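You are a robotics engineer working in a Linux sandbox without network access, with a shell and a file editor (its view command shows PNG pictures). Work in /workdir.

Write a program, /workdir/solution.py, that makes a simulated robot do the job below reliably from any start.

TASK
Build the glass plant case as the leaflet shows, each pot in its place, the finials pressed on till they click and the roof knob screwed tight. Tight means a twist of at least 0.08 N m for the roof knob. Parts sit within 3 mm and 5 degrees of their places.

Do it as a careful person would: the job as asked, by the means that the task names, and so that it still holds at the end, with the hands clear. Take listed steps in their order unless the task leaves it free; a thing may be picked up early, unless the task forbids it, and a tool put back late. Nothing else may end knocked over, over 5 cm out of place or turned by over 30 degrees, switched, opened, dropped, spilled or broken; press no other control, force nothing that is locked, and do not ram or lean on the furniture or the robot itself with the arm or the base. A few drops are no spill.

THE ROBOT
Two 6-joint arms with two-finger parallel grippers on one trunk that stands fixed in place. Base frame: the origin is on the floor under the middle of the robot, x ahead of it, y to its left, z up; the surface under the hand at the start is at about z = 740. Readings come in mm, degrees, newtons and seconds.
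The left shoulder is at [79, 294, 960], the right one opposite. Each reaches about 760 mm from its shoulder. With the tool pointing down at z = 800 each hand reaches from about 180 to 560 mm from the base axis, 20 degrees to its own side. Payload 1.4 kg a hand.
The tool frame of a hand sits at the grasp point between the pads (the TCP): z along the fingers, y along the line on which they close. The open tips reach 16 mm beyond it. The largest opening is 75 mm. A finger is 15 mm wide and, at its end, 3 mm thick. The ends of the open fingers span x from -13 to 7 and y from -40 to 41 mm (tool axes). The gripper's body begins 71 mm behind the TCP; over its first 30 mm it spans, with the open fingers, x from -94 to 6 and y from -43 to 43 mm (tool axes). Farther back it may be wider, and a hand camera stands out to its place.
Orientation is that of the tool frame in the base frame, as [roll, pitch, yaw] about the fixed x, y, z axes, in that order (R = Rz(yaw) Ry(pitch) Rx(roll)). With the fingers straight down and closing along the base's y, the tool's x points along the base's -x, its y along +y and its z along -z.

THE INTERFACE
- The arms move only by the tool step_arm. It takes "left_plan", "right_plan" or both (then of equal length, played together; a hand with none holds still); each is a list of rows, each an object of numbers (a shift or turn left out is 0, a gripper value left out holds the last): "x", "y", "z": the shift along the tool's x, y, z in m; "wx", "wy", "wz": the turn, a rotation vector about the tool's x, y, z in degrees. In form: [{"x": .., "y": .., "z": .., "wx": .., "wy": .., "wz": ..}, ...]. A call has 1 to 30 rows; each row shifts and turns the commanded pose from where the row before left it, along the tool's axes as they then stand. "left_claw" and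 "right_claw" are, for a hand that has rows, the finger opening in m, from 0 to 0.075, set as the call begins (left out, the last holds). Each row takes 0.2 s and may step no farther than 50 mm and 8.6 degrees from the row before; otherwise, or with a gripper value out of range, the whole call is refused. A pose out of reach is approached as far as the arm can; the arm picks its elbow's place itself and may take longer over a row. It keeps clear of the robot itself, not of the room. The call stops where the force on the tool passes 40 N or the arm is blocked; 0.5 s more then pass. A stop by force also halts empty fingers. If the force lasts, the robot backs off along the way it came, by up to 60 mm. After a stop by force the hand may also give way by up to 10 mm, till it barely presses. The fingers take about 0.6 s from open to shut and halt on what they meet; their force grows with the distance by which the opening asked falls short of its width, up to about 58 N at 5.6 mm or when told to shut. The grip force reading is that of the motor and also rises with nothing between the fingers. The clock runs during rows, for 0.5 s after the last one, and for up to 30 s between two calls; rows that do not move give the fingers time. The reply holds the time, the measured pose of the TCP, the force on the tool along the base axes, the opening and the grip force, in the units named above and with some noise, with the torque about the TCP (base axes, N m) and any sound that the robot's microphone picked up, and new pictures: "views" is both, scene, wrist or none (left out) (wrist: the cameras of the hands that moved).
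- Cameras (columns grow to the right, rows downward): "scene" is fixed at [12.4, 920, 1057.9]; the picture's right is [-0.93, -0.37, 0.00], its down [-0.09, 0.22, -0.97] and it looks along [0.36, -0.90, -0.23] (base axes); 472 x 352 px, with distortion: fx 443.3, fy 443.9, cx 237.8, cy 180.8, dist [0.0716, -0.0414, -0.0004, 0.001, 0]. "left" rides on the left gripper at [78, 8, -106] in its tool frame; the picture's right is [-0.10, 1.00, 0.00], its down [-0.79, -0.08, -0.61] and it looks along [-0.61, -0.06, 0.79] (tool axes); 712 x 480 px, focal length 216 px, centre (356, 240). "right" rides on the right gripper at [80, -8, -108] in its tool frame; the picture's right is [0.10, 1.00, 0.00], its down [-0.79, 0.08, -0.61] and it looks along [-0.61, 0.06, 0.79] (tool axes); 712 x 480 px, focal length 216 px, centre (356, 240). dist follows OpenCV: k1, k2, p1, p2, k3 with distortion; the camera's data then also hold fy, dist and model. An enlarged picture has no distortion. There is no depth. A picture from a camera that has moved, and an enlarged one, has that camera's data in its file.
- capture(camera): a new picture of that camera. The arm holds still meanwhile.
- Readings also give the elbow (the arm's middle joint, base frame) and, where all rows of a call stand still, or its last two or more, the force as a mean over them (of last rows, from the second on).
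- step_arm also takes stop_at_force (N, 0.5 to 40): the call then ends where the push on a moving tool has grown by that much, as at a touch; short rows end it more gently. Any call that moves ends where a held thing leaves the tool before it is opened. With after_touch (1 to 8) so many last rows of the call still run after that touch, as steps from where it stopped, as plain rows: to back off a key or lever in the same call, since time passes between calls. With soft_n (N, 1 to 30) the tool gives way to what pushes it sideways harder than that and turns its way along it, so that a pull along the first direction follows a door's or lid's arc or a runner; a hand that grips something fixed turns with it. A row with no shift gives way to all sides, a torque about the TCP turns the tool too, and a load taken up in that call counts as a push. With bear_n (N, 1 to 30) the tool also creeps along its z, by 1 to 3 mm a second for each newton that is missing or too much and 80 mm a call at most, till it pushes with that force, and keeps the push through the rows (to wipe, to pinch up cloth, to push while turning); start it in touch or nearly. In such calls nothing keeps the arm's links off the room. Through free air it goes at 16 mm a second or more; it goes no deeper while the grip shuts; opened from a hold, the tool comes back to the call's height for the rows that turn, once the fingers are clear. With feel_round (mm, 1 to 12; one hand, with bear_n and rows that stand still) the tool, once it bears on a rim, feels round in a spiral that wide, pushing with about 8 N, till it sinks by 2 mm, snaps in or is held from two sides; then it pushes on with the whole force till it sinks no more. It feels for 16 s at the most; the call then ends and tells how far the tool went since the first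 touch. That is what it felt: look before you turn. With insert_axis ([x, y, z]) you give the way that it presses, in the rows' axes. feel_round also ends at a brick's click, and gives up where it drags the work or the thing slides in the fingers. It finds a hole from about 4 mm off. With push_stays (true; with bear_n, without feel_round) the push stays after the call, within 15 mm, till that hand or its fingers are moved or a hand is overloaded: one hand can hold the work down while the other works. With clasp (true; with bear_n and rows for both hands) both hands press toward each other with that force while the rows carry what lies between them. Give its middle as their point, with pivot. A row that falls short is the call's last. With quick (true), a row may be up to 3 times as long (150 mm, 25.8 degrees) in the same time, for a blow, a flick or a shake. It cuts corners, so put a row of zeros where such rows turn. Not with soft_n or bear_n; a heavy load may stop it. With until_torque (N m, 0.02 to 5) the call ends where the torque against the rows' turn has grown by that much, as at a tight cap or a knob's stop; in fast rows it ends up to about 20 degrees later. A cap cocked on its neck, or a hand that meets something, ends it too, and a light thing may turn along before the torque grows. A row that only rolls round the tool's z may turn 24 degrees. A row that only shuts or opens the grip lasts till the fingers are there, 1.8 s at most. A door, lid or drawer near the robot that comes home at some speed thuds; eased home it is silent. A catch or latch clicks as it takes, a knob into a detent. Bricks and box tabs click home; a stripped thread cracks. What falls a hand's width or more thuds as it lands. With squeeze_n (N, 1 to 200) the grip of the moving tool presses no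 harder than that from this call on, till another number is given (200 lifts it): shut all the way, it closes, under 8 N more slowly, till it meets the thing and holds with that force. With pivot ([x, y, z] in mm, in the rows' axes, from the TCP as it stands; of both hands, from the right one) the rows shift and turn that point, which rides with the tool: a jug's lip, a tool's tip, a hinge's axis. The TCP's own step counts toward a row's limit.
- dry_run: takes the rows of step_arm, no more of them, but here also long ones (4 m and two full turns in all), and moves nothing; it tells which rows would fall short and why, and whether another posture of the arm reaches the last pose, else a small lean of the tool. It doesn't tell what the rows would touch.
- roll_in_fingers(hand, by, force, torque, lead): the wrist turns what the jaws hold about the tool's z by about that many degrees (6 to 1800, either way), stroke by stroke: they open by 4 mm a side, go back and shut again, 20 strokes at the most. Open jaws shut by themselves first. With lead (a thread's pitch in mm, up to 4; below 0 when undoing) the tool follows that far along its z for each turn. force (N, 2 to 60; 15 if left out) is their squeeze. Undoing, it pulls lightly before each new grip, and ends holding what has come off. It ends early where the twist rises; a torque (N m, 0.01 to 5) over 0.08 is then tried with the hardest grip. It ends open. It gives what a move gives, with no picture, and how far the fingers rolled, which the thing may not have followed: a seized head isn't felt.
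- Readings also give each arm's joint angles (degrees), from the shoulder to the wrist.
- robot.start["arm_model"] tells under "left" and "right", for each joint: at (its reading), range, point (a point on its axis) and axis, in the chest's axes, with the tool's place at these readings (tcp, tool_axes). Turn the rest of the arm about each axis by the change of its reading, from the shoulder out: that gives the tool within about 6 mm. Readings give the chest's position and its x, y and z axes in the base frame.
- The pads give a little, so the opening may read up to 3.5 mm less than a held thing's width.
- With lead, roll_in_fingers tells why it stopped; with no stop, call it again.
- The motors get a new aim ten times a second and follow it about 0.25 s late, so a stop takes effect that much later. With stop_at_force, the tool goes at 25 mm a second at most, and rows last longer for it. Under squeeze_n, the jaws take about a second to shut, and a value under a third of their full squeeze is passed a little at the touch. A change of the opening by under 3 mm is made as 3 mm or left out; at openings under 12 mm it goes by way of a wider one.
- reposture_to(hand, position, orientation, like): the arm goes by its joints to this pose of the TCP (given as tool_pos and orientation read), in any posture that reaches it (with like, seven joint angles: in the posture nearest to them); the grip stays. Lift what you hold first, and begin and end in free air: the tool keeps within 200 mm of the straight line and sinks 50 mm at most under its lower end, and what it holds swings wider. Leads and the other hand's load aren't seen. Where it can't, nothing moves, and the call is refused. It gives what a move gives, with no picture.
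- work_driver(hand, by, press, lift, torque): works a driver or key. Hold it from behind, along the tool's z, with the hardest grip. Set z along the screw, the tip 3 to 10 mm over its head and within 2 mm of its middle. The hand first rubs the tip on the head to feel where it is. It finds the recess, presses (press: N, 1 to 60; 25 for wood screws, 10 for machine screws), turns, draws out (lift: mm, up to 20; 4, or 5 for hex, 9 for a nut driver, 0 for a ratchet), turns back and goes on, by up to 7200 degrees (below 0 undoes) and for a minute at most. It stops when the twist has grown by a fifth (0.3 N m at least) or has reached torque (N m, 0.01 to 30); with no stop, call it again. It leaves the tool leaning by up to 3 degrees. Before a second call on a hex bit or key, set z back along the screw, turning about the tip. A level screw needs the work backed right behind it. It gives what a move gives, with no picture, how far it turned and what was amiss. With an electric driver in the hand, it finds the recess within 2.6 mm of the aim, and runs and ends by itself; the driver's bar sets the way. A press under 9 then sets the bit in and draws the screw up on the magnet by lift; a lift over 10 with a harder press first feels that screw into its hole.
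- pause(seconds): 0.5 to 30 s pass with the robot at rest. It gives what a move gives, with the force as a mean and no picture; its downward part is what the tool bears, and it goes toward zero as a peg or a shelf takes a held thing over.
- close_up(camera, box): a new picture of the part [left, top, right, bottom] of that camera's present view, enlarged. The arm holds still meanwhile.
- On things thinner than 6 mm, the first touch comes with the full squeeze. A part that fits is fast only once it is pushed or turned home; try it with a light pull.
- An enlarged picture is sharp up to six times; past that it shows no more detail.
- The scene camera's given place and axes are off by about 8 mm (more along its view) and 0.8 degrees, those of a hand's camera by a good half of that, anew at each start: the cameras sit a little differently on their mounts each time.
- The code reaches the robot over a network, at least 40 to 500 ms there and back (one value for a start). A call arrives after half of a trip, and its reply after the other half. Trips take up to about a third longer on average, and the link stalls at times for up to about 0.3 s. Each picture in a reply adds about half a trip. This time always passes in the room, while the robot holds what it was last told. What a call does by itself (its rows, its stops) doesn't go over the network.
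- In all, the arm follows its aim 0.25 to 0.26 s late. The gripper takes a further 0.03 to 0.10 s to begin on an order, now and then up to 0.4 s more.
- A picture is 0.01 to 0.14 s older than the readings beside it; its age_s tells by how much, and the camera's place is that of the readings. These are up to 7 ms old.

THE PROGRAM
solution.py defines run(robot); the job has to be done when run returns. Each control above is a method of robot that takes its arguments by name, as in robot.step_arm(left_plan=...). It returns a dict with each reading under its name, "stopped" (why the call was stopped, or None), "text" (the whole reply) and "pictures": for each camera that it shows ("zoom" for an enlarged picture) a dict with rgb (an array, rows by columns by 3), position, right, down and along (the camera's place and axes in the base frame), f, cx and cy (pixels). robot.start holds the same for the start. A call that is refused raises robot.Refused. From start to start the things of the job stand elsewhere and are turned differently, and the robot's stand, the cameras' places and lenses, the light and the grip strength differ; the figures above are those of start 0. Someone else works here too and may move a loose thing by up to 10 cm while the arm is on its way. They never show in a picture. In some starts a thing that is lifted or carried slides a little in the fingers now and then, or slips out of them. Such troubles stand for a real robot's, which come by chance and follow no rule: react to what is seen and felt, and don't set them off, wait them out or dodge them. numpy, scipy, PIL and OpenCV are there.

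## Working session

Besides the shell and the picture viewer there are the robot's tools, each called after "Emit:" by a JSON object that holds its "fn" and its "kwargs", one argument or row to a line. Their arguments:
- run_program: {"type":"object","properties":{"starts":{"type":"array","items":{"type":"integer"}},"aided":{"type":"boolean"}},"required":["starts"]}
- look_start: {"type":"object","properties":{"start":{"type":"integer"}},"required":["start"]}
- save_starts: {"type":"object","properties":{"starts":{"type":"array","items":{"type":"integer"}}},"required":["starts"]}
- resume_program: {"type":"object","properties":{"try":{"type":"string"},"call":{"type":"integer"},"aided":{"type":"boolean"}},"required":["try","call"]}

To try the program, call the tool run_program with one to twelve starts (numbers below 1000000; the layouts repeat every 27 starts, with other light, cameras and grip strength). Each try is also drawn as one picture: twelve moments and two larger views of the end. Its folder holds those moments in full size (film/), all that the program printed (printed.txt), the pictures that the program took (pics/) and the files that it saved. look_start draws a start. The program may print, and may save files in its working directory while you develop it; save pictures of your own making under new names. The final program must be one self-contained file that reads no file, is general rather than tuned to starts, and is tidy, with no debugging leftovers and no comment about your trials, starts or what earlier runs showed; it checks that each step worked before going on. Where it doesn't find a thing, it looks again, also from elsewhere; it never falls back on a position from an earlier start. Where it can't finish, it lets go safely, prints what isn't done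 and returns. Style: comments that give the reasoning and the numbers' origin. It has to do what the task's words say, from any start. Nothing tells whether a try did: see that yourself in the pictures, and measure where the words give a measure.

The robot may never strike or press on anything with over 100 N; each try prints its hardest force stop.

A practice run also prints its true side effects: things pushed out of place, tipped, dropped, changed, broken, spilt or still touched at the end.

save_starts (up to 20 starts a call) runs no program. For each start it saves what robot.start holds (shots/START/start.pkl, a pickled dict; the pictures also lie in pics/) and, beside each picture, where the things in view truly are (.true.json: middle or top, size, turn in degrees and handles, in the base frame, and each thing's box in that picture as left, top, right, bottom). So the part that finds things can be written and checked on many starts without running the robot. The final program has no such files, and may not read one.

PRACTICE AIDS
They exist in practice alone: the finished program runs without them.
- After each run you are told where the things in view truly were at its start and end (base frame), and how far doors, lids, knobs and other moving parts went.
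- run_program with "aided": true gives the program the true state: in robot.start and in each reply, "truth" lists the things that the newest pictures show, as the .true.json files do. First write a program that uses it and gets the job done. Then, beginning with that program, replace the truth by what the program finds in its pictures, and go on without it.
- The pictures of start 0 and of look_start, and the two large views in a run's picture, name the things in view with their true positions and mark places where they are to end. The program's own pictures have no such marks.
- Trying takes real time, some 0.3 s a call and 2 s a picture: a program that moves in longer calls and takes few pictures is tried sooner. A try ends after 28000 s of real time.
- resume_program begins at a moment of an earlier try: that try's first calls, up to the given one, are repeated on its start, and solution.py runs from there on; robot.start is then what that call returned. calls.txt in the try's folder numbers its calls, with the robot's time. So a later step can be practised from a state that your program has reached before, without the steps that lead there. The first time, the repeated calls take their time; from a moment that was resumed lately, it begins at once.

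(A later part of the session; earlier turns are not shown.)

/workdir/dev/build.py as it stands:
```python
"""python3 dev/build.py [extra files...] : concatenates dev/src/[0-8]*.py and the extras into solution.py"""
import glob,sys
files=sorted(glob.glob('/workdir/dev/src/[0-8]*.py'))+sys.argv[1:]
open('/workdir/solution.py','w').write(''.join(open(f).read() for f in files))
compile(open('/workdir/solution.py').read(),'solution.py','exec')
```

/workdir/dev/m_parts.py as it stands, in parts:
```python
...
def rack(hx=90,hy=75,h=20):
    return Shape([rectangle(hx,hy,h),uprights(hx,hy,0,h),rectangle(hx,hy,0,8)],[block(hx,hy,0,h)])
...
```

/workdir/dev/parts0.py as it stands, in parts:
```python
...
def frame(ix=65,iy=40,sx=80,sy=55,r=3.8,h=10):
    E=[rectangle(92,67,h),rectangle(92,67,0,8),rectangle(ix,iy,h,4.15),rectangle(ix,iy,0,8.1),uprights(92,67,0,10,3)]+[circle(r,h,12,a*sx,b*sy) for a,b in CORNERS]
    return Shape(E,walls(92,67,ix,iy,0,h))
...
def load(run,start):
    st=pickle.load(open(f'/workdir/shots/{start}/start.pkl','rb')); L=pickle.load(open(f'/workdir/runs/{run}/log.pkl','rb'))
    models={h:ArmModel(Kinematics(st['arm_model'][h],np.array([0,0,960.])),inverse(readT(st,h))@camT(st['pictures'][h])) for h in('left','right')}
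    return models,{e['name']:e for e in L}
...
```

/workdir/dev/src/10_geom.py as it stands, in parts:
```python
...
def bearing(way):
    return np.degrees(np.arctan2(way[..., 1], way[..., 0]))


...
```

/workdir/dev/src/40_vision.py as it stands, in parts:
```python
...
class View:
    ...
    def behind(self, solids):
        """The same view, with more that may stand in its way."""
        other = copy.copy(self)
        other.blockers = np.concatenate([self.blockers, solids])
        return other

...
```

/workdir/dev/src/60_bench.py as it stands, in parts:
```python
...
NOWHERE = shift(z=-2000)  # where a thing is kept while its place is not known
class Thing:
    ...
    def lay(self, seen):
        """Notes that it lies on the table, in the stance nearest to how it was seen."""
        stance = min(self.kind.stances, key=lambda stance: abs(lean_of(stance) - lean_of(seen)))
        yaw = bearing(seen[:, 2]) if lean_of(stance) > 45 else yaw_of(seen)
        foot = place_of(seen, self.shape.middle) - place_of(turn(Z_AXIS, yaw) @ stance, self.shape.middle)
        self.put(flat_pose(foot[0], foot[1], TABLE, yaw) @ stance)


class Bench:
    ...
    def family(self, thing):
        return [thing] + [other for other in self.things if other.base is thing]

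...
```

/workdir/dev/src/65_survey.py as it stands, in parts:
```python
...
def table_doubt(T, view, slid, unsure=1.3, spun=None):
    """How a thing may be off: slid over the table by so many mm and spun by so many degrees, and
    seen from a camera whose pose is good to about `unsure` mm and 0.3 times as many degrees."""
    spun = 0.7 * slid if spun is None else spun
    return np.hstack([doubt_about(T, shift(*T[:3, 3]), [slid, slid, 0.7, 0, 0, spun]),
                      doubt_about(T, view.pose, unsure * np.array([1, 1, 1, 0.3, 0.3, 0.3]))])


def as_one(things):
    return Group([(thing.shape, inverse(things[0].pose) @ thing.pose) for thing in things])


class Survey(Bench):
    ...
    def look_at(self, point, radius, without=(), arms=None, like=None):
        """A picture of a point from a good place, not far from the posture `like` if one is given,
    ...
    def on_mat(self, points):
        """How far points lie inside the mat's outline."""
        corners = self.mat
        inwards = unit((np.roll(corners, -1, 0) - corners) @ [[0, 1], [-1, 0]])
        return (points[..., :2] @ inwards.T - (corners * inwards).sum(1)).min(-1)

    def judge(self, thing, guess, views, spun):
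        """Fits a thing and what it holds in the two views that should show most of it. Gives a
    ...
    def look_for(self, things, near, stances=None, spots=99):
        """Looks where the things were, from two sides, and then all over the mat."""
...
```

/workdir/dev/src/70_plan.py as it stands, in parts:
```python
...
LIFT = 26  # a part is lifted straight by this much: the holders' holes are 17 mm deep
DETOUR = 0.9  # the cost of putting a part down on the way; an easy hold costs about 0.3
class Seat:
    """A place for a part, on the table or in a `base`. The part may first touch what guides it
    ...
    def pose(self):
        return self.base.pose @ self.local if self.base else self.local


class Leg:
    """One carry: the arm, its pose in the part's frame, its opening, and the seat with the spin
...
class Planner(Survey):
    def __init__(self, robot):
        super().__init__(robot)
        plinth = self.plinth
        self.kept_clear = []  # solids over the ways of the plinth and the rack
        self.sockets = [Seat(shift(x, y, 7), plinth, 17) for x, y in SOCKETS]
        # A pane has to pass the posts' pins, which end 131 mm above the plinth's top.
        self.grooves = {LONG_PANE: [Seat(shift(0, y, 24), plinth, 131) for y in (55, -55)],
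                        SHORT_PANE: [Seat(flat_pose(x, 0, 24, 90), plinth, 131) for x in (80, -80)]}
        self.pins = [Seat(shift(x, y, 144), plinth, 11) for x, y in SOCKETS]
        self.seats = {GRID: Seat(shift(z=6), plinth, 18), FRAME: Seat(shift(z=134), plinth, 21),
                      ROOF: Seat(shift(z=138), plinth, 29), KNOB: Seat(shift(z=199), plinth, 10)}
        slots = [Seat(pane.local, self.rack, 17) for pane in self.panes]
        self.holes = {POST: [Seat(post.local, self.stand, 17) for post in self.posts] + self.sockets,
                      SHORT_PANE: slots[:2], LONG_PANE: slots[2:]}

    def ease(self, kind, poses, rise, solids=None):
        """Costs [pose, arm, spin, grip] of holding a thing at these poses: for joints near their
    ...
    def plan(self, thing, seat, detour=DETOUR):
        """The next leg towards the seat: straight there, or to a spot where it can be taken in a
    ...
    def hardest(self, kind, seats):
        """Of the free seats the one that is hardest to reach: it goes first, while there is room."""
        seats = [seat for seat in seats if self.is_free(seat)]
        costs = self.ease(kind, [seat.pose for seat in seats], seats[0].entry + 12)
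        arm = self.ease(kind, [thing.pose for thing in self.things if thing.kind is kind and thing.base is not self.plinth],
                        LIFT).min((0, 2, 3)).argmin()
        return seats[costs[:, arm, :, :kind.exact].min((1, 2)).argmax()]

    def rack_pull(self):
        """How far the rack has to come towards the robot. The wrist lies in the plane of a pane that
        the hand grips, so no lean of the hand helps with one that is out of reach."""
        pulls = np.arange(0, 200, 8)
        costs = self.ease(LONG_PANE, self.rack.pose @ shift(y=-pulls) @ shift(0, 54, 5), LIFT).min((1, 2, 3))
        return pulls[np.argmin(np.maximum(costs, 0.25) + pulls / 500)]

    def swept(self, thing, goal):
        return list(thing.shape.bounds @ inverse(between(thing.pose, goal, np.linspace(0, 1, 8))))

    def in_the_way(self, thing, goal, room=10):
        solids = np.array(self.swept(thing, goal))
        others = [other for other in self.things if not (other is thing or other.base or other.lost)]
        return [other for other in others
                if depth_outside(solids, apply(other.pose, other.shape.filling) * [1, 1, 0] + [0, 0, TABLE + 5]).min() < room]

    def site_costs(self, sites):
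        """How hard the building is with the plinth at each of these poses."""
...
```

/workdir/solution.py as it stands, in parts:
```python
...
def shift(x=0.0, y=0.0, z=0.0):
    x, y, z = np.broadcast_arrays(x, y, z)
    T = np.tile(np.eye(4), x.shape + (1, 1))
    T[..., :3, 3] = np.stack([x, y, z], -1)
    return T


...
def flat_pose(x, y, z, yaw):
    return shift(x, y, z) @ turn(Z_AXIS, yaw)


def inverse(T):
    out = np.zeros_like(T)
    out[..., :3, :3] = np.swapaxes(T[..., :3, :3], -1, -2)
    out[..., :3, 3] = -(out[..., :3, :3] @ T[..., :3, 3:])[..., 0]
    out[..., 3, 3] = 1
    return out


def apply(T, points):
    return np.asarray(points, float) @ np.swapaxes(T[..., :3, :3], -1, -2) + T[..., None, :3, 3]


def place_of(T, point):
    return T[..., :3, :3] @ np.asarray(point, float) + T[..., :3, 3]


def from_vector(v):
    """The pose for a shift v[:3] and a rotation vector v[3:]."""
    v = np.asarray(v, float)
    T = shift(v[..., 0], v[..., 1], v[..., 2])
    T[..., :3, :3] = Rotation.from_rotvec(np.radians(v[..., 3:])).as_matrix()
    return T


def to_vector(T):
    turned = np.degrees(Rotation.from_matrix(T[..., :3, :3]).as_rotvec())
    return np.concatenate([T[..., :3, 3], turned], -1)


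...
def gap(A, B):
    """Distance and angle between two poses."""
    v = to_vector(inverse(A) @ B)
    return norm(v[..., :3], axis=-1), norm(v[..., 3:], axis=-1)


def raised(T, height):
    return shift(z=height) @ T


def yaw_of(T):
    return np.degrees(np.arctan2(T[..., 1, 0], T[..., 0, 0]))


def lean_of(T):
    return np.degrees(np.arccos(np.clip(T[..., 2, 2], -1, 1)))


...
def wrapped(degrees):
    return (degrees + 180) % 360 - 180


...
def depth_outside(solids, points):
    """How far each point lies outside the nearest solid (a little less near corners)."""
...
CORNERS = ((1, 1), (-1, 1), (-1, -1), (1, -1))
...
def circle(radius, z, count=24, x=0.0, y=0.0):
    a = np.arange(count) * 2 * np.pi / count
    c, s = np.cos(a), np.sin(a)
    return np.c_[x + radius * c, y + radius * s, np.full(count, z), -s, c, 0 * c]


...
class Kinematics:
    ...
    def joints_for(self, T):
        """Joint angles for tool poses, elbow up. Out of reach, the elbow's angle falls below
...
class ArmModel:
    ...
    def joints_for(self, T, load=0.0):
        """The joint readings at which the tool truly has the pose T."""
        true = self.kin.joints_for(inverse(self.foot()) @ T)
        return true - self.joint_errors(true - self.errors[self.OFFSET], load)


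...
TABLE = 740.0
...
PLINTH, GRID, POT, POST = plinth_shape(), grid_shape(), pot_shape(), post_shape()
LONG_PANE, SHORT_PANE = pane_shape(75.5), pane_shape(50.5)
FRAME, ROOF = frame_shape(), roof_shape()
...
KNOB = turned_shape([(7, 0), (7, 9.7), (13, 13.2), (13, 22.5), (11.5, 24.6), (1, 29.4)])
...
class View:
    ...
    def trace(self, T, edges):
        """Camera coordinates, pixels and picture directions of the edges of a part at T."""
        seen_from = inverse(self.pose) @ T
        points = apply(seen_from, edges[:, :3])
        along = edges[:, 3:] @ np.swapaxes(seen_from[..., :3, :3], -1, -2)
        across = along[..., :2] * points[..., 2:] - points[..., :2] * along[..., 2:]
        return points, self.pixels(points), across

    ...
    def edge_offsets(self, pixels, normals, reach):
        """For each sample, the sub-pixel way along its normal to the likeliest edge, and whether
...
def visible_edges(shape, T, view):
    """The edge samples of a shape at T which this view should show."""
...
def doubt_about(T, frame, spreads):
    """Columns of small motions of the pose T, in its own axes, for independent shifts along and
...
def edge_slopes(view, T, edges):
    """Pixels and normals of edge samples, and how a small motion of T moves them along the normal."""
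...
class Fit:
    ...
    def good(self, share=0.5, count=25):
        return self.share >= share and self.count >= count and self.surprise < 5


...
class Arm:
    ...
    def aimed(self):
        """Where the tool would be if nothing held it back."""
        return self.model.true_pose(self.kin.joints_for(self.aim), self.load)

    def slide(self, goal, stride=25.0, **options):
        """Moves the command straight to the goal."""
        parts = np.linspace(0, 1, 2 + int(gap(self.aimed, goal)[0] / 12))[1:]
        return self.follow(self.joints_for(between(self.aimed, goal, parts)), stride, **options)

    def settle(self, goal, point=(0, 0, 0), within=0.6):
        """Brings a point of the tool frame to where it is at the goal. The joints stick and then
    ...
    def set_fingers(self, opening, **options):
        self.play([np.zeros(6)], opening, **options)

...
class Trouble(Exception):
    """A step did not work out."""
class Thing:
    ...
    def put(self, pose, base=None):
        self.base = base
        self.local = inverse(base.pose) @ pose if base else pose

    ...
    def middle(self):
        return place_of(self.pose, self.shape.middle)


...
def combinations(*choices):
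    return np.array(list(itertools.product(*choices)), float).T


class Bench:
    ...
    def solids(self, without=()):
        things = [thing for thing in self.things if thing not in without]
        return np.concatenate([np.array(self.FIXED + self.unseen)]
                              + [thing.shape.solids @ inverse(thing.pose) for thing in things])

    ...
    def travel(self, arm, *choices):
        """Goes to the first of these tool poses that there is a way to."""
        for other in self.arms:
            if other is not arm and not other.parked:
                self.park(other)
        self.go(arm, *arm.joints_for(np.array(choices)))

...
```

```bash
cd /workdir && cat >> dev/src/70_plan.py <<'EOF'

    def best_site(self):
        """Where the plinth should stand, and the leg that drags it there (None if it does)."""
        plinth, now = self.plinth, self.plinth.pose
        x, y, spin = combinations(range(280, 470, 20), range(-60, 260, 24), range(-36, 37, 12))
        sites = flat_pose(x, y, TABLE, yaw_of(now) + spin)
        holders = self.swept(self.rack, self.rack.pose @ shift(y=-self.rack_pull()))
        holders += [thing.shape.bounds @ inverse(thing.pose) for thing in (self.stand, self.easel)]
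        points = apply(sites, plinth.shape.filling[plinth.shape.filling[:, 2] < 5] + (0, 0, 5))
        room, inside = depth_outside(np.array(holders), points).min(1), self.on_mat(points).min(1)

        # Pulled by a wall, the plinth swings round like a trailer; its weight bears about 100 mm
        # from its middle. A hold will do if that swing is about the wanted one.
        holds = (PLINTH.spins[:, None] @ PLINTH.grips).reshape(-1, 4, 4)
        held = place_of(holds, (0, 0, 7))
        lever, way = held @ now[:3, :3].T, apply(sites, held) - apply(now, held)
        before, length = wrapped(bearing(lever) - bearing(way)), norm(lever[:, :2], axis=1)
        decay = np.exp(-norm(way, axis=2) * length / (length ** 2 + 100 ** 2))
        swing = 2 * np.degrees(np.arctan(np.tan(np.radians(before) / 2) * decay)) - before
        awkward = ((swing - spin[:, None]) / 8) ** 2 + (before / 110) ** 4

        keep = (room > 12) & (inside > -22) & (awkward.min(1) < 1.5)  # the table has a rim beyond the mat
        sites, awkward = sites[keep], awkward[keep]
        costs = (self.site_costs(sites) + gap(now, sites)[0] / 250 + np.exp(-room[keep] / 20)
                 + np.maximum(-inside[keep], 0) / 30)
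        best = (self.site_costs(now[None])[0] - 0.7, None)
        here = self.ease(PLINTH, now, 0, self.solids([plinth]))[0].reshape(2, -1)
        for index in np.argsort(costs)[:40]:
            site = sites[index]
            others = self.in_the_way(plinth, site)
            cost = costs[index] + sum(0.5 if len(other.kind.grips) else np.inf for other in others)
            if cost < best[0]:
                there = self.ease(PLINTH, site, 0, self.solids([plinth] + others))[0].reshape(2, -1)
                hold = here + there + awkward[index]
                arm, grip = np.unravel_index(hold.argmin(), hold.shape)
                leg = Leg(self.arms[arm], holds[grip], PLINTH.openings[0], Seat(site), np.eye(4))
                best = min(best, (cost + hold.min() / 2, leg), key=lambda way: way[0])
        return best[1]
EOF
cat > dev/src/75_hands.py <<'EOF'


# ---------------------------------------------------------------------------------------------
# Taking and setting down. The last millimetres always go by what the hand's own camera sees of
# the part and of its seat, so that the arm's remaining errors cancel.
# ---------------------------------------------------------------------------------------------

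class Hands(Planner):
    def see(self, things, views, doubt, pose=None):
        """Fits things that are fixed to one another; if that fails, with more doubt."""
        shape, blockers = as_one(things), self.blockers(things)
        views = [view.behind(blockers) for view in views]
        for factor in (1, 3, 7):
            fit = fit_pose(shape, things[0].pose if pose is None else pose, factor * doubt, views)
            if fit.good():
                return fit.pose
        raise Trouble("the %s is not where it was expected" % things[0].name)

    def look_again(self, thing, leg, thorough):
        """Looks at a thing, or at its holder, from well above. Says whether it had moved."""
        root = thing.base or thing
        before, merit = root.pose, 0
        if not root.lost and not thorough:
            like = leg.arm.joints_for(thing.pose @ leg.grip @ shift(z=-100))
            view = self.look_at(root.middle, root.shape.radius + 55, self.family(root), [leg.arm], like)
            merit, seen, _ = self.judge(root, root.pose, [view], 4)
        if merit > 0.5:
            root.lay(seen)
        else:
            self.find_again(root)
        return norm(apply(root.pose, root.shape.hull) - apply(before, root.shape.hull), axis=1).max() > 8

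    def find_again(self, thing):
        near = thing.middle if not thing.lost else self.plinth.middle
        before = thing.pose
        thing.put(NOWHERE)
        if not self.look_for([thing], near):
            raise Trouble("the %s was not found" % thing.name)
        # Of the poses that look alike, the one nearest to the old one is the true one.
        if lean_of(thing.pose) < 45:
            thing.put(min(thing.pose @ thing.kind.spins, key=lambda pose: gap(pose, before)[1]))

    def grasp(self, thing, leg):
        arm, kind = leg.arm, thing.kind
        arm.set_fingers(leg.opening)
        self.travel(arm, thing.pose @ leg.grip @ shift(z=-kind.back))
        view = arm.view(thing.middle, thing.shape.radius + 25)
        doubt = table_doubt(thing.pose, view, 1.5)
        if thing.base:
            doubt = np.hstack([doubt, np.diag([0, 0, 0, 1, 1, 1])])  # it may lean in its hole
        tool = self.see([thing], [view], doubt) @ leg.grip
        if gap(tool, thing.pose @ leg.grip)[0] > 12:
            raise Trouble("the %s has moved" % thing.name)
        arm.slide(tool @ shift(z=-kind.back))
        arm.slide(tool @ shift(z=-2), 20)
        arm.settle(tool, within=0.8)
        missed = to_vector(inverse(tool) @ arm.pose)
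        if norm(missed[:3]) > 3:
            raise Trouble("the fingers could not get round the %s" % thing.name)
        arm.set_fingers(0)
        # The pads centre it and square it up; along them it stays as it was.
        if not kind.width - 4.5 < arm.width < leg.opening - 8 or arm.width < 1:
            raise Trouble("the fingers did not close on the %s (%.1f mm)" % (thing.name, arm.width))
        return inverse(leg.grip @ from_vector(missed * [1, 0, 1, 0, 1, 0]))

    def take(self, thing, leg):
        thing.local, thing.base = self.grasp(thing, leg), leg.arm
        leg.arm.slide(raised(leg.arm.aimed, LIFT + 3), 12)
        self.check_hold(leg.arm, thing)

    @staticmethod
    def check_hold(arm, thing):
        if arm.width < max(thing.kind.width - 6, 1):
            raise Trouble("the %s slipped out" % thing.name)

    def see_held(self, arm, thing, views):
        doubt = doubt_about(thing.pose, arm.pose, [1.2, 0.4, 1.2, 0.6, 1.5, 0.6])
        thing.put(self.see([thing], views, doubt), arm)

    def see_seat(self, seat, views):
        if not seat.base:
            return seat.pose
        base = seat.base
        return self.see(self.family(base), views, table_doubt(base.pose, views[0], 1.0)) @ seat.local

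    def seat_views(self, arm, thing, seat):
        views = [arm.view(thing.middle, thing.shape.radius + 20)]
        if seat.base and thing.shape.radius < 90:
            views.append(arm.view(place_of(seat.pose, (0, 0, 0)) * 0.5 + 0.5 * seat.base.middle, 125))
        return views

    def hover(self, thing, leg):
        """Brings the part to just above where it first may touch. Gives the seen pose of its seat."""
        arm, seat = leg.arm, leg.seat
        goal = seat.pose @ leg.spin
        self.travel(arm, raised(goal, seat.entry + 12) @ inverse(thing.local))
        self.check_hold(arm, thing)
        views = self.seat_views(arm, thing, seat)
        self.see_held(arm, thing, views)
        goal = self.see_seat(seat, views) @ leg.spin
        tool = goal @ inverse(thing.local)
        arm.slide(raised(tool, seat.entry + 8))
        arm.slide(raised(tool, seat.entry + 3))
        arm.settle(raised(tool, seat.entry + 3), self.feet(thing), 0.5)
        return goal

    @staticmethod
    def feet(thing):
        """The corners of a held part's foot, in the tool frame."""
        filling = thing.shape.filling
        return apply(thing.local, [(a * filling[:, 0].max(), b * filling[:, 1].max(), 0) for a, b in CORNERS])

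    @staticmethod
    def height(thing, goal):
        return place_of(inverse(goal) @ thing.pose, (0, 0, 0))[2]

    def lower(self, arm, thing, goal, entry):
        """Lowers the part till it rests on something. The arm is a spring of about 2 N per mm, so
        the way that it lags behind its command tells of a touch better than its force reading."""
        while True:
            height = self.height(thing, goal)
            lag = arm.pose[2, 3] - arm.aimed[2, 3]
            if lag > 6 or height < -2.5:
                return height
            step = np.clip(height + 5, 5, 5 if height > entry - 8 else 14)
            if arm.slide(raised(arm.aimed, -step), 8):
                return self.height(thing, goal)

    def let_go(self, arm, thing, opening):
        """Takes the strain off the arm first, or it would spring against the part."""
        arm.slide(raised(arm.pose, -1))
        arm.set_fingers(max(opening, 13))
        arm.slide(arm.pose @ shift(z=-thing.kind.back), 20)

    def set_down(self, thing, leg):
        arm, seat = leg.arm, leg.seat
        for _ in range(4):
            goal = self.hover(thing, leg)
            if self.lower(arm, thing, goal, seat.entry) < (1.8 if seat.base else 4):
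                break
            arm.slide(raised(goal, seat.entry + 12) @ inverse(thing.local), 15)
        else:
            raise Trouble("the %s does not go in" % thing.name)
        thing.put(seat.pose @ leg.spin, seat.base)
        self.let_go(arm, thing, arm.width + 9)
EOF
cat > dev/src/80_job.py <<'EOF'


# ---------------------------------------------------------------------------------------------
# The job, in the leaflet's order
# ---------------------------------------------------------------------------------------------

class Job(Hands):
    def carry(self, thing, seat):
        """Brings a part to its seat, by as many legs as it takes; with no seat, out of the way."""
        for attempt in range(8):
            leg = self.plan(thing, seat, DETOUR * (1 + attempt))
            if self.look_again(thing, leg, False):
                leg = self.plan(thing, seat, DETOUR * (1 + attempt))
            self.take(thing, leg)
            self.set_down(thing, leg)
            if leg.seat is seat or not seat:
                return
        raise Trouble("the %s could not be brought to its place" % thing.name)

    def clear_way(self, thing, goal):
        self.kept_clear = self.swept(thing, goal) + self.swept(self.rack, self.rack.pose @ shift(y=-self.rack_pull()))
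        for other in self.in_the_way(thing, goal):
            if len(other.kind.grips) and other is not self.plinth:
                self.carry(other, None)

    def site_plinth(self):
        plinth = self.plinth
        for _ in range(5):
            leg = self.best_site()
            if not leg:
                return
            self.clear_way(plinth, leg.seat.pose)
            if self.look_again(plinth, leg, False):
                continue
            self.drag(plinth, leg)

    def drag(self, thing, leg):
        arm = leg.arm
        local = self.grasp(thing, leg)
        tool = leg.seat.pose @ inverse(local)
        arm.slide(tool, 14)
        arm.slide(shift(*np.clip(tool[:3, 3] - arm.pose[:3, 3], -8, 8) * [1, 1, 0]) @ arm.aimed)
        thing.lay(arm.pose @ local)
        self.let_go(arm, thing, leg.opening)
        view = self.look_at(thing.middle, thing.shape.radius + 55, self.family(thing), [arm])
        thing.lay(self.see(self.family(thing), [view], table_doubt(thing.pose, view, 6)))

    def fit_grid(self):
        self.carry(self.grid, self.seats[GRID])

    def pot_seat(self, colour):
        """The leaflet shows the case with a long side to the front, which is the one nearer to the
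        robot: orange and blue stand at the back, orange and yellow on the left."""
        x, y = {"orange": (-36, 22), "blue": (36, 22), "yellow": (-36, -22), "white": (36, -22)}[colour]
        return Seat(shift(self.front * x, self.front * y, 6), self.plinth, 14)

    def plant(self, colour):
        self.carry(next(pot for pot in self.pots if colour in pot.name), self.pot_seat(colour))

    def fit_next(self, things, seats):
        """Takes the part that is easiest to get at to the hardest of the free seats."""
        loose = [thing for thing in things if thing.base is not self.plinth]
        thing = min(loose, key=lambda thing: min(norm(thing.middle[:2] - arm.kin.base) for arm in self.arms))
        self.carry(thing, self.hardest(thing.kind, seats))

    def steps(self):
        yield "finding the parts", self.survey
        yield "bringing the plinth within reach", self.site_plinth
        self.front = 1 if self.plinth.pose[0, 1] > 0 else -1
        yield "the grid", self.fit_grid
        for colour in POT_COLOURS:
            yield "the %s pot" % colour, functools.partial(self.plant, colour)
        for _ in range(4):
            yield "the posts", functools.partial(self.fit_next, self.posts, self.sockets)
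        for kind, panes in ((SHORT_PANE, self.panes[:2]), (LONG_PANE, self.panes[2:])):
            for _ in panes:
                yield "the panes", functools.partial(self.fit_next, panes, self.grooves[kind])
        yield "the frame", functools.partial(self.carry, self.frame, self.seats[FRAME])
        for _ in range(4):
            yield "the finials", functools.partial(self.fit_next, self.finials, self.pins)
        yield "the roof", functools.partial(self.carry, self.roof, self.seats[ROOF])
        yield "the knob", functools.partial(self.carry, self.knob, self.seats[KNOB])
EOF
cat > dev/xdev.py <<'EOF'


# ======================= development harness (never in the final file) =======================
import pickle,time,os,traceback,json
np.set_printoptions(precision=2,suppress=True,linewidth=200)
CFG=json.load(open('/workdir/dev/cfg.json'))
T0=time.time(); LOGF=open('trace.txt','w'); PICS=[0]
def log(*a): print('[%d %.0fs]'%(Proxy.calls,time.time()-T0),*a,file=LOGF,flush=True)
class Proxy:
    calls=0
    def __init__(s,robot,start): s.robot,s.start,s.Refused=robot,start,robot.Refused
    def __getattr__(s,name):
        f=getattr(s.robot,name)
        def call(**k):
            r=f(**k); Proxy.calls+=1; Proxy.last=r
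            extra={a:b for a,b in r.items() if 'sound' in a or 'heard' in a}
            if r.get('stopped') or any(extra.values()): log('  !',name,r.get('stopped'),extra)
            return r
        return call
def state(job):
    ref=lambda b:None if b is None else ('arm',job.arms.index(b)) if b in job.arms else ('thing',job.things.index(b))
    return dict(things=[(t.name,t.local,ref(t.base)) for t in job.things],arms=[(a.model.errors,a.aim,a.q,a.width,a.parked) for a in job.arms],
        attrs={k:v for k,v in vars(job).items() if k in('mat','barred','kept_clear','front','rack_home')},start=job.arms[0].robot.start,calls=Proxy.calls)
def restore(job,st):
    for t,(n,l,b) in zip(job.things,st['things']): t.name,t.local,t.base=n,l,(None if b is None else (job.arms if b[0]=='arm' else job.things)[b[1]])
    for a,v in zip(job.arms,st['arms']): a.model.errors,a.aim,a.q,a.width,a.parked=v
    vars(job).update(st['attrs'])
def drawn(view,shape,T):
    img=np.ascontiguousarray(view.rgb[:,:,::-1]); E=visible_edges(shape,T,view)
    if len(E):
        px,n,_=edge_slopes(view,T,E); o,f=view.edge_offsets(px,n,2)
        for (u,v),ok in zip(px,f&(abs(o)<1.1)): cv2.circle(img,(int(round(u*8)),int(round(v*8))),7,(255,0,255) if ok else (255,255,0),-1,cv2.LINE_AA,3)
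    return img
_fit=fit_pose; WHO=['']
def fit_pose(shape,guess,doubt,views,rough=True):
    f=_fit(shape,guess,doubt,views,rough)
    if WHO[0]:
        PICS[0]+=1; d=shift(*guess[:3,3]); d=to_vector(inverse(d)@f.pose@inverse(guess)@d)
        log('   fit#%d'%PICS[0],WHO[0],'sh %.2f n %d su %.1f'%(f.share,f.count,f.surprise),'d',d,'sd',f.spread)
        cv2.imwrite('f%03d.jpg'%PICS[0],np.hstack([drawn(v,shape,f.pose) for v in views]))
        if CFG.get('keep'): pickle.dump((guess,doubt,[(v.rgb,v.f,v.centre,v.pose,v.blockers) for v in views],WHO[0],f.pose),open('f%03d.pkl'%PICS[0],'wb'))
    return f
def wrap(cls,name,before=None,after=None):
    f=getattr(cls,name)
    def g(self,*a,**k):
        if before: before(self,*a,**k)
        try: r=f(self,*a,**k)
        finally:
            if name=='see': WHO[0]=''
        if after: after(self,r,*a,**k)
        return r
    setattr(cls,name,g)
def _leg(s,l,t=None,*a,**k):
    if l is None: return log(' no leg')
    t=t or s.plinth; A=t.pose@l.grip; B=l.seat.pose@l.spin@l.grip
    log(' leg',t.name,l.arm.hand,'from',A[:3,3].round(),'lean %.0f'%(180-lean_of(A)),'to',B[:3,3].round(),'lean %.0f'%(180-lean_of(B)),l.seat.base.name if l.seat.base else 'table')
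wrap(Job,'plan',after=_leg); wrap(Job,'best_site',after=_leg)
wrap(Job,'see',before=lambda s,things,*a,**k:WHO.__setitem__(0,things[0].name+('(held)' if things[0].base in s.arms else '')))
wrap(Job,'look_at',after=lambda s,v,p,*a,**k:log('  look',np.round(p)))
wrap(Job,'find',after=lambda s,r,things,*a:log(' find',things[0].name,r,*[np.round(t.middle[:2]) for t in things]))
wrap(Job,'judge',after=lambda s,r,t,g,views,*a:len(views)==1 and r[0]>.3 and log('    judge',t.name,'%.2f'%r[0],r[1][:3,3],r[2]))
_tr=Trouble.__init__
Trouble.__init__=lambda s,*a:(log('  TROUBLE',*a),_tr(s,*a))[1]
def _play(a,r,rows,opening=None,**k):
    if CFG.get('moves'): log('      mv',len(rows),'at',a.pose[:3,3],'lag',a.pose[:3,3]-a.aimed[:3,3],'rot %.1f'%gap(a.pose,a.aimed)[1],'F',a.force,'w',a.width)
wrap(Arm,'play',after=_play)
def run(robot):
    st=pickle.load(open(CFG['ck'],'rb')) if CFG.get('ck') else None
    job=Job(Proxy(robot,st['start'] if st else robot.start)); first=0
    if st: restore(job,st); Proxy.calls=st['calls']; first=st['step']
    try:
        for i,(name,step) in enumerate(job.steps()):
            if i<first: continue
            pickle.dump(dict(state(job),step=i),open('ck%02d.pkl'%i,'wb')); log('STEP',i,name)
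            if i>=CFG.get('until',99): break
            if CFG.get('extra') and i==CFG.get('extra_at',first): exec(open(CFG['extra']).read(),dict(globals(),job=job)); break
            step()
        else:
            pickle.dump(dict(state(job),step=i+1),open('ck%02d.pkl'%(i+1),'wb'))
        print('reached step',i,'calls',Proxy.calls,'real %.0f'%(time.time()-T0),'cpu %.0f'%time.process_time())
    except Exception: print('step',i,name,'call',Proxy.calls,traceback.format_exc()[-700:])
EOF
cat > dev/cfg.py <<'EOF'
"""python3 dev/cfg.py key=value ... : writes cfg.json and builds the dev program. ck=RUN:STEP resumes"""
import sys,json,subprocess,pickle,glob
c={}
for a in sys.argv[1:]:
    k,v=a.split('=')
    if k=='ck':
        r,s=v.split(':'); d=glob.glob(f'/workdir/runs/{r}*')[0]; v=f'{d}/ck{int(s):02d}.pkl'; print('try',d.split('/')[-1],'call',pickle.load(open(v,'rb'))['calls'])
    c[k]=int(v) if v.isdigit() else v
json.dump(c,open('/workdir/dev/cfg.json','w')); subprocess.run(['python3','/workdir/dev/build.py','/workdir/dev/xdev.py'],check=True)
EOF
python3 dev/cfg.py until=3 moves=1 keep=1; tail -5 runs/013_start0/calls.txt; head -5 runs/013_start0/calls.txt
```

```text
62 129.7 s step_arm
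63 130.1 s close_up
64 134.1 s step_arm
65 134.5 s close_up
66 136.2 s step_arm
1 1.1 s step_arm
2 1.6 s close_up
3 3.4 s step_arm
4 3.8 s close_up
5 6.8 s step_arm
```

Emit:
{"fn": "run_program", "kwargs": {
  "starts": [0]
}}

```text
start 0: the program ran to its end; ended at 327 s after 158 calls; force stops 0; side effects: none; picture: runs/014_start0/film.png
truly, at the start (base frame, mm): case plinth middle [496.0, 80.0, 752.0], turned 24.0 degrees; pot grid middle [286.0, 249.0, 758.0], turned -98.0 degrees; orange thumb pot middle [206.0, 394.0, 773.0], turned 180.0 degrees; blue thumb pot middle [338.0, 504.0, 773.0], turned 42.0 degrees; yellow thumb pot middle [442.0, 477.0, 773.0], turned -97.0 degrees; white thumb pot middle [279.0, 395.0, 773.0], turned 50.0 degrees; corner post middle [348.0, -360.0, 819.0], turned -93.0 degrees; corner post middle [394.0, -363.0, 819.0], turned -93.0 degrees; corner post middle [440.0, -365.0, 819.0], turned -93.0 degrees; corner post middle [485.0, -368.0, 819.0], turned -93.0 degrees; short pane middle [379.0, 348.0, 799.0], turned -95.0 degrees; short pane middle [415.0, 345.0, 799.0], turned -95.0 degrees; long pane middle [451.0, 342.0, 799.0], turned -95.0 degrees; long pane middle [486.0, 338.0, 799.0], turned -95.0 degrees; top frame middle [348.0, -180.0, 745.0], turned -87.0 degrees; glazed roof middle [576.0, -248.0, 775.0], turned 85.0 degrees
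truly, at the end (base frame, mm): case plinth middle [357.0, 66.0, 752.0], turned 0.0 degrees; pot grid middle [356.0, 67.0, 764.0], turned 180.0 degrees; orange thumb pot middle [206.0, 394.0, 773.0], turned 180.0 degrees; blue thumb pot middle [338.0, 504.0, 773.0], turned 42.0 degrees; yellow thumb pot middle [442.0, 477.0, 773.0], turned -97.0 degrees; white thumb pot middle [279.0, 395.0, 773.0], turned 50.0 degrees; corner post middle [348.0, -360.0, 819.0], turned -93.0 degrees; corner post middle [394.0, -363.0, 819.0], turned -93.0 degrees; corner post middle [440.0, -365.0, 819.0], turned -93.0 degrees; corner post middle [485.0, -368.0, 819.0], turned -93.0 degrees; short pane middle [379.0, 348.0, 799.0], turned -95.0 degrees; short pane middle [415.0, 345.0, 799.0], turned -95.0 degrees; long pane middle [451.0, 342.0, 799.0], turned -95.0 degrees; long pane middle [486.0, 338.0, 799.0], turned -95.0 degrees; top frame middle [348.0, -180.0, 745.0], turned -87.0 degrees; glazed roof middle [576.0, -248.0, 775.0], turned 85.0 degrees
reached step 3 calls 158 real 351 cpu 40
```

```bash
cd /workdir && grep -v "judge" runs/014_start0/trace.txt | awk 'NR>20' | cut -c1-170 | grep -v "mv.*w 0\.\|mv.*w 7[45]" | head -120; grep judge runs/014_start0/trace.txt | cut -c1-100 | head -50
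```

```text
[63 149s]   look [446. 341. 750.]
[63 150s]  find pane rack True [445. 341.]
[66 159s]   look [ 422. -369.  754.]
[66 159s]  find post stand True [ 420. -369.]
[66 161s]  find leaflet True [710.   3.]
[68 166s]   look [ 353. -183.  746.]
[68 166s]  find frame True [ 351. -181.]
[70 172s]   look [ 582. -252.  783.]
[70 172s]  find roof True [ 581. -252.]
[73 182s]   look [296. 247. 762.]
[73 182s]  find grid True [295. 245.]
[75 188s]   look [456. 474. 761.]
[77 192s]   look [217. 394. 760.]
[79 195s]   look [352. 503. 759.]
[81 198s]   look [291. 395. 760.]
[81 198s]  find pot True [455. 476.] [218. 393.] [353. 503.] [291. 393.]
[83 203s]   look [575. -70. 753.]
[83 203s]  find knob True [575. -70.]
[85 212s]   look [ 244. -215.  747.]
[88 217s]   look [ 485. -123.  747.]
[90 221s]   look [336. -16. 747.]
[92 225s]   look [ 671. -269.  748.]
[92 225s]  find finial True [ 243. -216.] [ 483. -121.] [335. -15.] [ 669. -273.]
[92 225s] STEP 1 bringing the plinth within reach
[92 230s]  leg plinth left from [427.  43. 766.] lean 0 to [256.  85. 766.] lean 0 table
[92 230s]  leg finial right from [329. -18. 757.] lean 0 to [ 448. -225.  757.] lean 0 table
[94 236s]   look [335. -15. 747.]
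[95 237s]       mv 1 at [331.57 -15.07 867.77] lag [-1.38  1.02  0.55] rot 0.3 F [ 1.5  2.5 -0.1] w 28.1
[96 238s]       mv 4 at [329.71 -17.38 783.55] lag [0.31 1.3  2.82] rot 0.3 F [-0.3 -0.3  0.8] w 28.1
[97 239s]    fit#1 finial sh 0.84 n 89 su 1.5 d [-0.63 -0.27  2.21  0.01 -0.    0.06] sd [0.36 0.06 0.19 0.24 0.3  0.35]
[98 240s]       mv 2 at [328.61 -17.88 782.94] lag [-0.16  1.08  0.01] rot 0.3 F [ 0.8  0.9 -0.5] w 28.1
[99 241s]       mv 4 at [329.04 -17.38 760.88] lag [ 0.27  1.57 -0.06] rot 0.2 F [ 2.   1.4 -0.4] w 28.1
[100 242s]       mv 2 at [328.02 -18.9  759.38] lag [-0.55  1.16 -0.21] rot 0.3 F [ 0.1 -0.3 -0.2] w 28.1
[101 244s]       mv 1 at [328.03 -19.   759.18] lag [-0.55  1.06 -0.41] rot 0.3 F [-0.7  0.6  1.2] w 14.0
[102 246s]       mv 5 at [329.19 -19.34 787.36] lag [ 0.63  0.73 -1.24] rot 0.4 F [-0.1  1.5 -1.1] w 14.0
[103 252s]       mv 14 at [ 448.66 -222.99  769.76] lag [0.46 2.56 0.56] rot 0.2 F [-0.3 -0.3  0.3] w 14.0
[104 254s]    fit#2 finial(held) sh 0.78 n 51 su 0.3 d [-0.05 -0.18  0.14 -0.36  0.09 -0.01] sd [0.41 0.1  0.22 0.29 0.5  0.58]
[105 256s]       mv 2 at [ 448.44 -223.27  764.38] lag [ 0.2   2.17 -0.72] rot 0.3 F [ 0.2  1.  -0.1] w 14.0
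[106 258s]       mv 2 at [ 447.42 -224.72  760.  ] lag [-0.82  0.72 -0.1 ] rot 0.3 F [-2.1 -0.4 -0.3] w 13.7
[107 260s]       mv 2 at [ 447.32 -224.72  759.6 ] lag [-1.49  1.22 -0.58] rot 0.5 F [0.1 1.1 1.1] w 13.7
[108 262s]       mv 2 at [ 448.63 -224.42  759.89] lag [-0.82  2.03 -0.66] rot 0.3 F [-2.1 -0.8  1.1] w 13.7
[109 264s]       mv 2 at [ 448.7  -226.04  759.83] lag [-0.46  1.13 -0.86] rot 0.1 F [-2.2 -0.9  0.8] w 13.7
[110 266s]       mv 2 at [ 448.31 -225.53  759.73] lag [-0.52  1.22 -1.16] rot 0.2 F [ 0.5 -0.1  0.3] w 13.7
[111 268s]       mv 3 at [ 447.92 -224.83  758.62] lag [-0.89  1.92  2.7 ] rot 0.3 F [-1.6 -1.3  7.5] w 13.7
[112 270s]       mv 3 at [ 448.01 -226.24  757.81] lag [-0.78  0.51  6.86] rot 0.6 F [-1.7  0.3 13.1] w 13.7
[113 272s]       mv 2 at [ 448.21 -225.72  759.22] lag [0.22 0.53 2.39] rot 0.4 F [-2.5 -0.5  3. ] w 13.7
[114 274s]       mv 1 at [ 448.41 -225.81  759.62] lag [0.42 0.43 2.79] rot 0.4 F [-0.5 -0.4  0.9] w 22.7
[115 275s]       mv 4 at [ 447.93 -225.09  779.9 ] lag [-0.48  0.44 -3.75] rot 0.1 F [ 0.4  0.1 -1.8] w 22.7
[116 279s]       mv 21 at [ 225.29 -508.95 1009.45] lag [ 0.3   1.   -0.55] rot 0.3 F [-0.6  0.5 -1.3] w 22.7
[118 285s]   look [504.  76. 752.]
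[119 286s]       mv 1 at [430.3   51.05 947.47] lag [-1.45  2.46  0.1 ] rot 0.3 F [ 1.3 -1.6  1. ] w 41.0
[120 288s]       mv 9 at [426.59  44.18 793.24] lag [-0.36  0.59  3.78] rot 0.5 F [ 1.6 -1.2 -0.2] w 41.0
[121 289s]    fit#3 plinth sh 0.97 n 393 su 0.6 d [-0.84 -0.08 -0.53 -0.11  0.09  0.02] sd [0.08 0.06 0.15 0.08 0.11 0.04]
[122 290s]       mv 2 at [425.38  43.45 790.65] lag [-0.83 -0.12  1.53] rot 0.2 F [-4.3  3.5 -0.3] w 41.0
[123 291s]       mv 4 at [425.9   43.14 768.78] lag [-0.27 -0.39  1.66] rot 0.2 F [0.  0.3 1.4] w 41.0
[124 292s]       mv 2 at [424.99  43.68 766.18] lag [-1.36 -0.12  1.62] rot 0.2 F [ 0.2 -1.3  0.9] w 41.0
[125 293s]       mv 2 at [426.4   43.27 764.58] lag [-0.78 -0.42  0.77] rot 0.3 F [-2.6  1.9  0. ] w 41.0
[126 294s]       mv 1 at [426.1   43.07 764.76] lag [-1.08 -0.62  0.95] rot 0.3 F [-0.8  0.4  0.1] w 27.0
[127 297s]       mv 15 at [279.14  65.17 764.16] lag [ 23.62 -19.4   -0.76] rot 7.0 F [14.3 -2.6  0. ] w 28.4
[128 298s]       mv 3 at [274.96  67.64 764.58] lag [ 27.42 -24.9   -0.32] rot 8.3 F [15.9 -5.  -0.9] w 28.4
[129 300s]       mv 4 at [277.41  65.1  764.77] lag [ 2.43 -2.52  1.2 ] rot 0.6 F [ 2.6  0.5 -1.7] w 28.4
[130 301s]       mv 1 at [274.83  66.72 765.4 ] lag [-0.14 -0.9   1.83] rot 0.2 F [ 0.7 -0.5 -0.8] w 40.3
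[131 302s]       mv 4 at [272.38  69.59 789.96] lag [0.05 0.42 0.83] rot 0.1 F [ 0.3  0.9 -3. ] w 40.3
[132 304s]       mv 8 at [282.42  50.76 947.62] lag [-1.38 -1.36  0.23] rot 0.3 F [ 0.1  0.8 -0.3] w 40.3
[133 305s]   look [360.  65. 752.]
[133 305s]    fit#4 plinth sh 0.98 n 404 su 0.8 d [ 3.44 -0.99  0.23 -0.11  0.1   0.18] sd [0.11 0.07 0.26 0.21 0.17 0.05]
[133 310s]  no leg
[133 310s] STEP 2 the grid
[133 310s]  leg grid left from [295. 245. 772.] lean 0 to [364.  64. 778.] lean 0 plinth
[134 314s]       mv 17 at [276.24 249.4  929.67] lag [-0.48  0.09 -0.35] rot 0.1 F [ 0.4 -0.9 -0.5] w 40.3
[135 315s]   look [295. 245. 764.]
[136 316s]       mv 1 at [276.25 249.28 929.68] lag [-0.48 -0.03 -0.34] rot 0.1 F [ 0.8 -0.3  0.4] w 19.4
[137 317s]       mv 5 at [296.33 248.27 803.74] lag [1.36 0.55 1.26] rot 0.2 F [-0.3 -0.5  1.4] w 19.4
[138 318s]    fit#5 grid sh 0.90 n 226 su 1.0 d [-0.69  0.12 -0.79  0.26 -0.06  0.08] sd [0.07 0.12 0.19 0.19 0.15 0.09]
[139 319s]       mv 2 at [294.43 248.18 802.22] lag [0.21 0.61 0.52] rot 0.3 F [ 1.2  0.6 -0.5] w 19.4
[140 321s]       mv 4 at [294.66 247.01 773.97] lag [ 0.42 -0.68  0.28] rot 0.3 F [0.7 0.3 0.6] w 19.4
[141 322s]       mv 2 at [294.55 247.95 772.79] lag [ 0.6  -0.22  0.68] rot 0.1 F [0.6 0.2 1.3] w 19.4
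[142 324s]       mv 1 at [294.55 247.95 772.89] lag [ 0.6  -0.22  0.78] rot 0.1 F [ 0.3 -0.3  0.9] w 5.0
[143 326s]       mv 5 at [294.32 247.37 801.93] lag [ 0.34 -0.8   0.84] rot 0.2 F [ 0.3  0.4 -0.9] w 5.0
[144 330s]       mv 17 at [362.7   62.67 810.92] lag [-1.08 -1.04  1.38] rot 0.3 F [-2.1  3.2 -0.4] w 5.0
[146 332s]    fit#6 grid(held) sh 0.86 n 376 su 1.5 d [ 0.11  0.19  0.56  0.48  0.51 -0.12] sd [0.05 0.08 0.1  0.13 0.12 0.06]
[146 332s]    fit#7 plinth sh 0.96 n 508 su 0.7 d [-0.6   0.34  0.01 -0.1   0.22  0.03] sd [0.06 0.04 0.07 0.07 0.11 0.03]
[147 334s]       mv 2 at [360.6   63.58 806.17] lag [-2.34 -0.63  1.16] rot 0.2 F [ 2.2 -1.  -1.2] w 5.0
[148 336s]       mv 2 at [361.38  62.8  802.24] lag [-1.56 -1.41  2.23] rot 0.2 F [-0.5  0.9 -0.5] w 5.0
[149 337s]       mv 2 at [362.39  63.63 800.26] lag [-1.64 -1.57  1.82] rot 0.2 F [-1.4 -0.2  0.2] w 5.0
[150 339s]       mv 2 at [362.71  64.35 799.55] lag [-1.72 -1.24  1.29] rot 0.2 F [-1.5  1.4  0.4] w 5.0
[151 340s]       mv 3 at [362.71  65.33 793.32] lag [-1.74 -0.25  0.08] rot 0.2 F [-3.1  2.2 -0.2] w 5.0
[152 342s]       mv 3 at [362.7   64.86 789.42] lag [-1.77 -0.7   1.2 ] rot 0.2 F [-0.6  1.1  0.9] w 5.0
[153 344s]       mv 3 at [363.4   65.63 784.59] lag [-1.08  0.08  1.4 ] rot 0.3 F [ 0.  -0.3 -0.3] w 5.0
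[154 345s]       mv 4 at [363.28  65.17 777.92] lag [-1.22 -0.35  5.32] rot 0.2 F [ 0.3 -0.3  5.7] w 5.0
[155 347s]       mv 3 at [363.5   66.   776.78] lag [-1.02  0.49  9.19] rot 0.2 F [ 0.3 -1.  15.6] w 5.0
[156 348s]       mv 3 at [363.38  65.07 777.89] lag [-0.13 -0.91  2.14] rot 0.2 F [ 1.6 -1.   4.3] w 5.0
[157 349s]       mv 1 at [363.19  65.89 777.43] lag [-0.33 -0.09  1.67] rot 0.2 F [-0.4 -1.3 -0.1] w 14.0
[158 351s]       mv 4 at [362.87  66.71 808.22] lag [-0.17  0.58  0.81] rot 0.1 F [ 0.1  0.4 -1.2] w 14.0
[158 351s] STEP 3 the orange pot
[63 149s]     judge pane rack 0.69 [445.   340.79 739.6 ] None
[63 149s]     judge pane rack 0.53 [447.58 366.02 739.56] None
[63 149s]     judge pane rack 0.48 [479.94 337.23 740.41] None
[63 150s]     judge pane rack 0.36 [445.01 340.61 739.38] None
[66 159s]     judge post stand 0.85 [ 420.07 -368.7   742.44] None
[66 159s]     judge post stand 0.64 [ 374.17 -365.4   742.51] None
[66 159s]     judge post stand 0.83 [ 420.07 -368.7   742.43] None
[66 159s]     judge post stand 0.62 [ 374.17 -365.4   742.51] None
[68 166s]     judge frame 0.82 [ 350.85 -181.45  742.47] None
[68 166s]     judge frame 0.43 [ 349.9  -156.97  742.03] None
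[68 166s]     judge frame 0.44 [ 351.76 -205.67  742.52] None
[68 166s]     judge frame 0.47 [ 326.33 -182.19  741.72] None
[70 172s]     judge roof 0.87 [ 581.1  -251.79  744.12] None
[73 182s]     judge grid 0.92 [294.99 245.09 739.26] None
[73 182s]     judge grid 0.54 [306.17 316.4  739.42] None
[73 182s]     judge grid 0.37 [283.75 173.76 738.74] None
[73 182s]     judge grid 0.31 [251.48 251.78 738.89] None
[75 188s]     judge pot 0.59 [455.18 475.55 742.44] [0.51 0.39 0.08]
[77 192s]     judge pot 0.56 [217.58 393.06 741.22] [0.59 0.26 0.15]
[79 195s]     judge pot 0.61 [352.55 502.64 740.16] [0.19 0.3  0.51]
[79 195s]     judge pot 0.31 [292.51 541.18 743.1 ] [0.36 0.34 0.28]
[81 198s]     judge pot 0.58 [291.49 392.64 741.71] [0.34 0.34 0.32]
[83 203s]     judge knob 0.90 [574.5  -69.93 736.42] [0.51 0.36 0.12]
[85 212s]     judge finial 0.83 [ 256.37 -221.2   748.31] [0.55 0.35 0.1 ]
[85 212s]     judge finial 0.82 [ 256.36 -221.09  748.61] [0.55 0.35 0.1 ]
[88 217s]     judge finial 0.75 [ 476.97 -107.65  748.39] [0.51 0.37 0.12]
[88 218s]     judge finial 0.71 [ 477.17 -107.51  747.83] [0.51 0.37 0.12]
[90 221s]     judge finial 0.83 [321.23 -20.16 749.42] [0.52 0.37 0.12]
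[90 221s]     judge finial 0.79 [321.18 -20.31 749.87] [0.52 0.37 0.12]
[92 225s]     judge finial 0.80 [ 665.9  -287.3   747.54] [0.49 0.38 0.13]
[92 225s]     judge finial 0.33 [ 659.3  -266.07  747.27] [0.46 0.37 0.15]
[94 236s]     judge finial 0.80 [321.85 -21.29 749.07] [0.52 0.37 0.11]
[118 285s]     judge plinth 1.00 [504.52  77.03 740.18] None
[135 315s]     judge grid 0.90 [294.91 247.81 738.48] None
```

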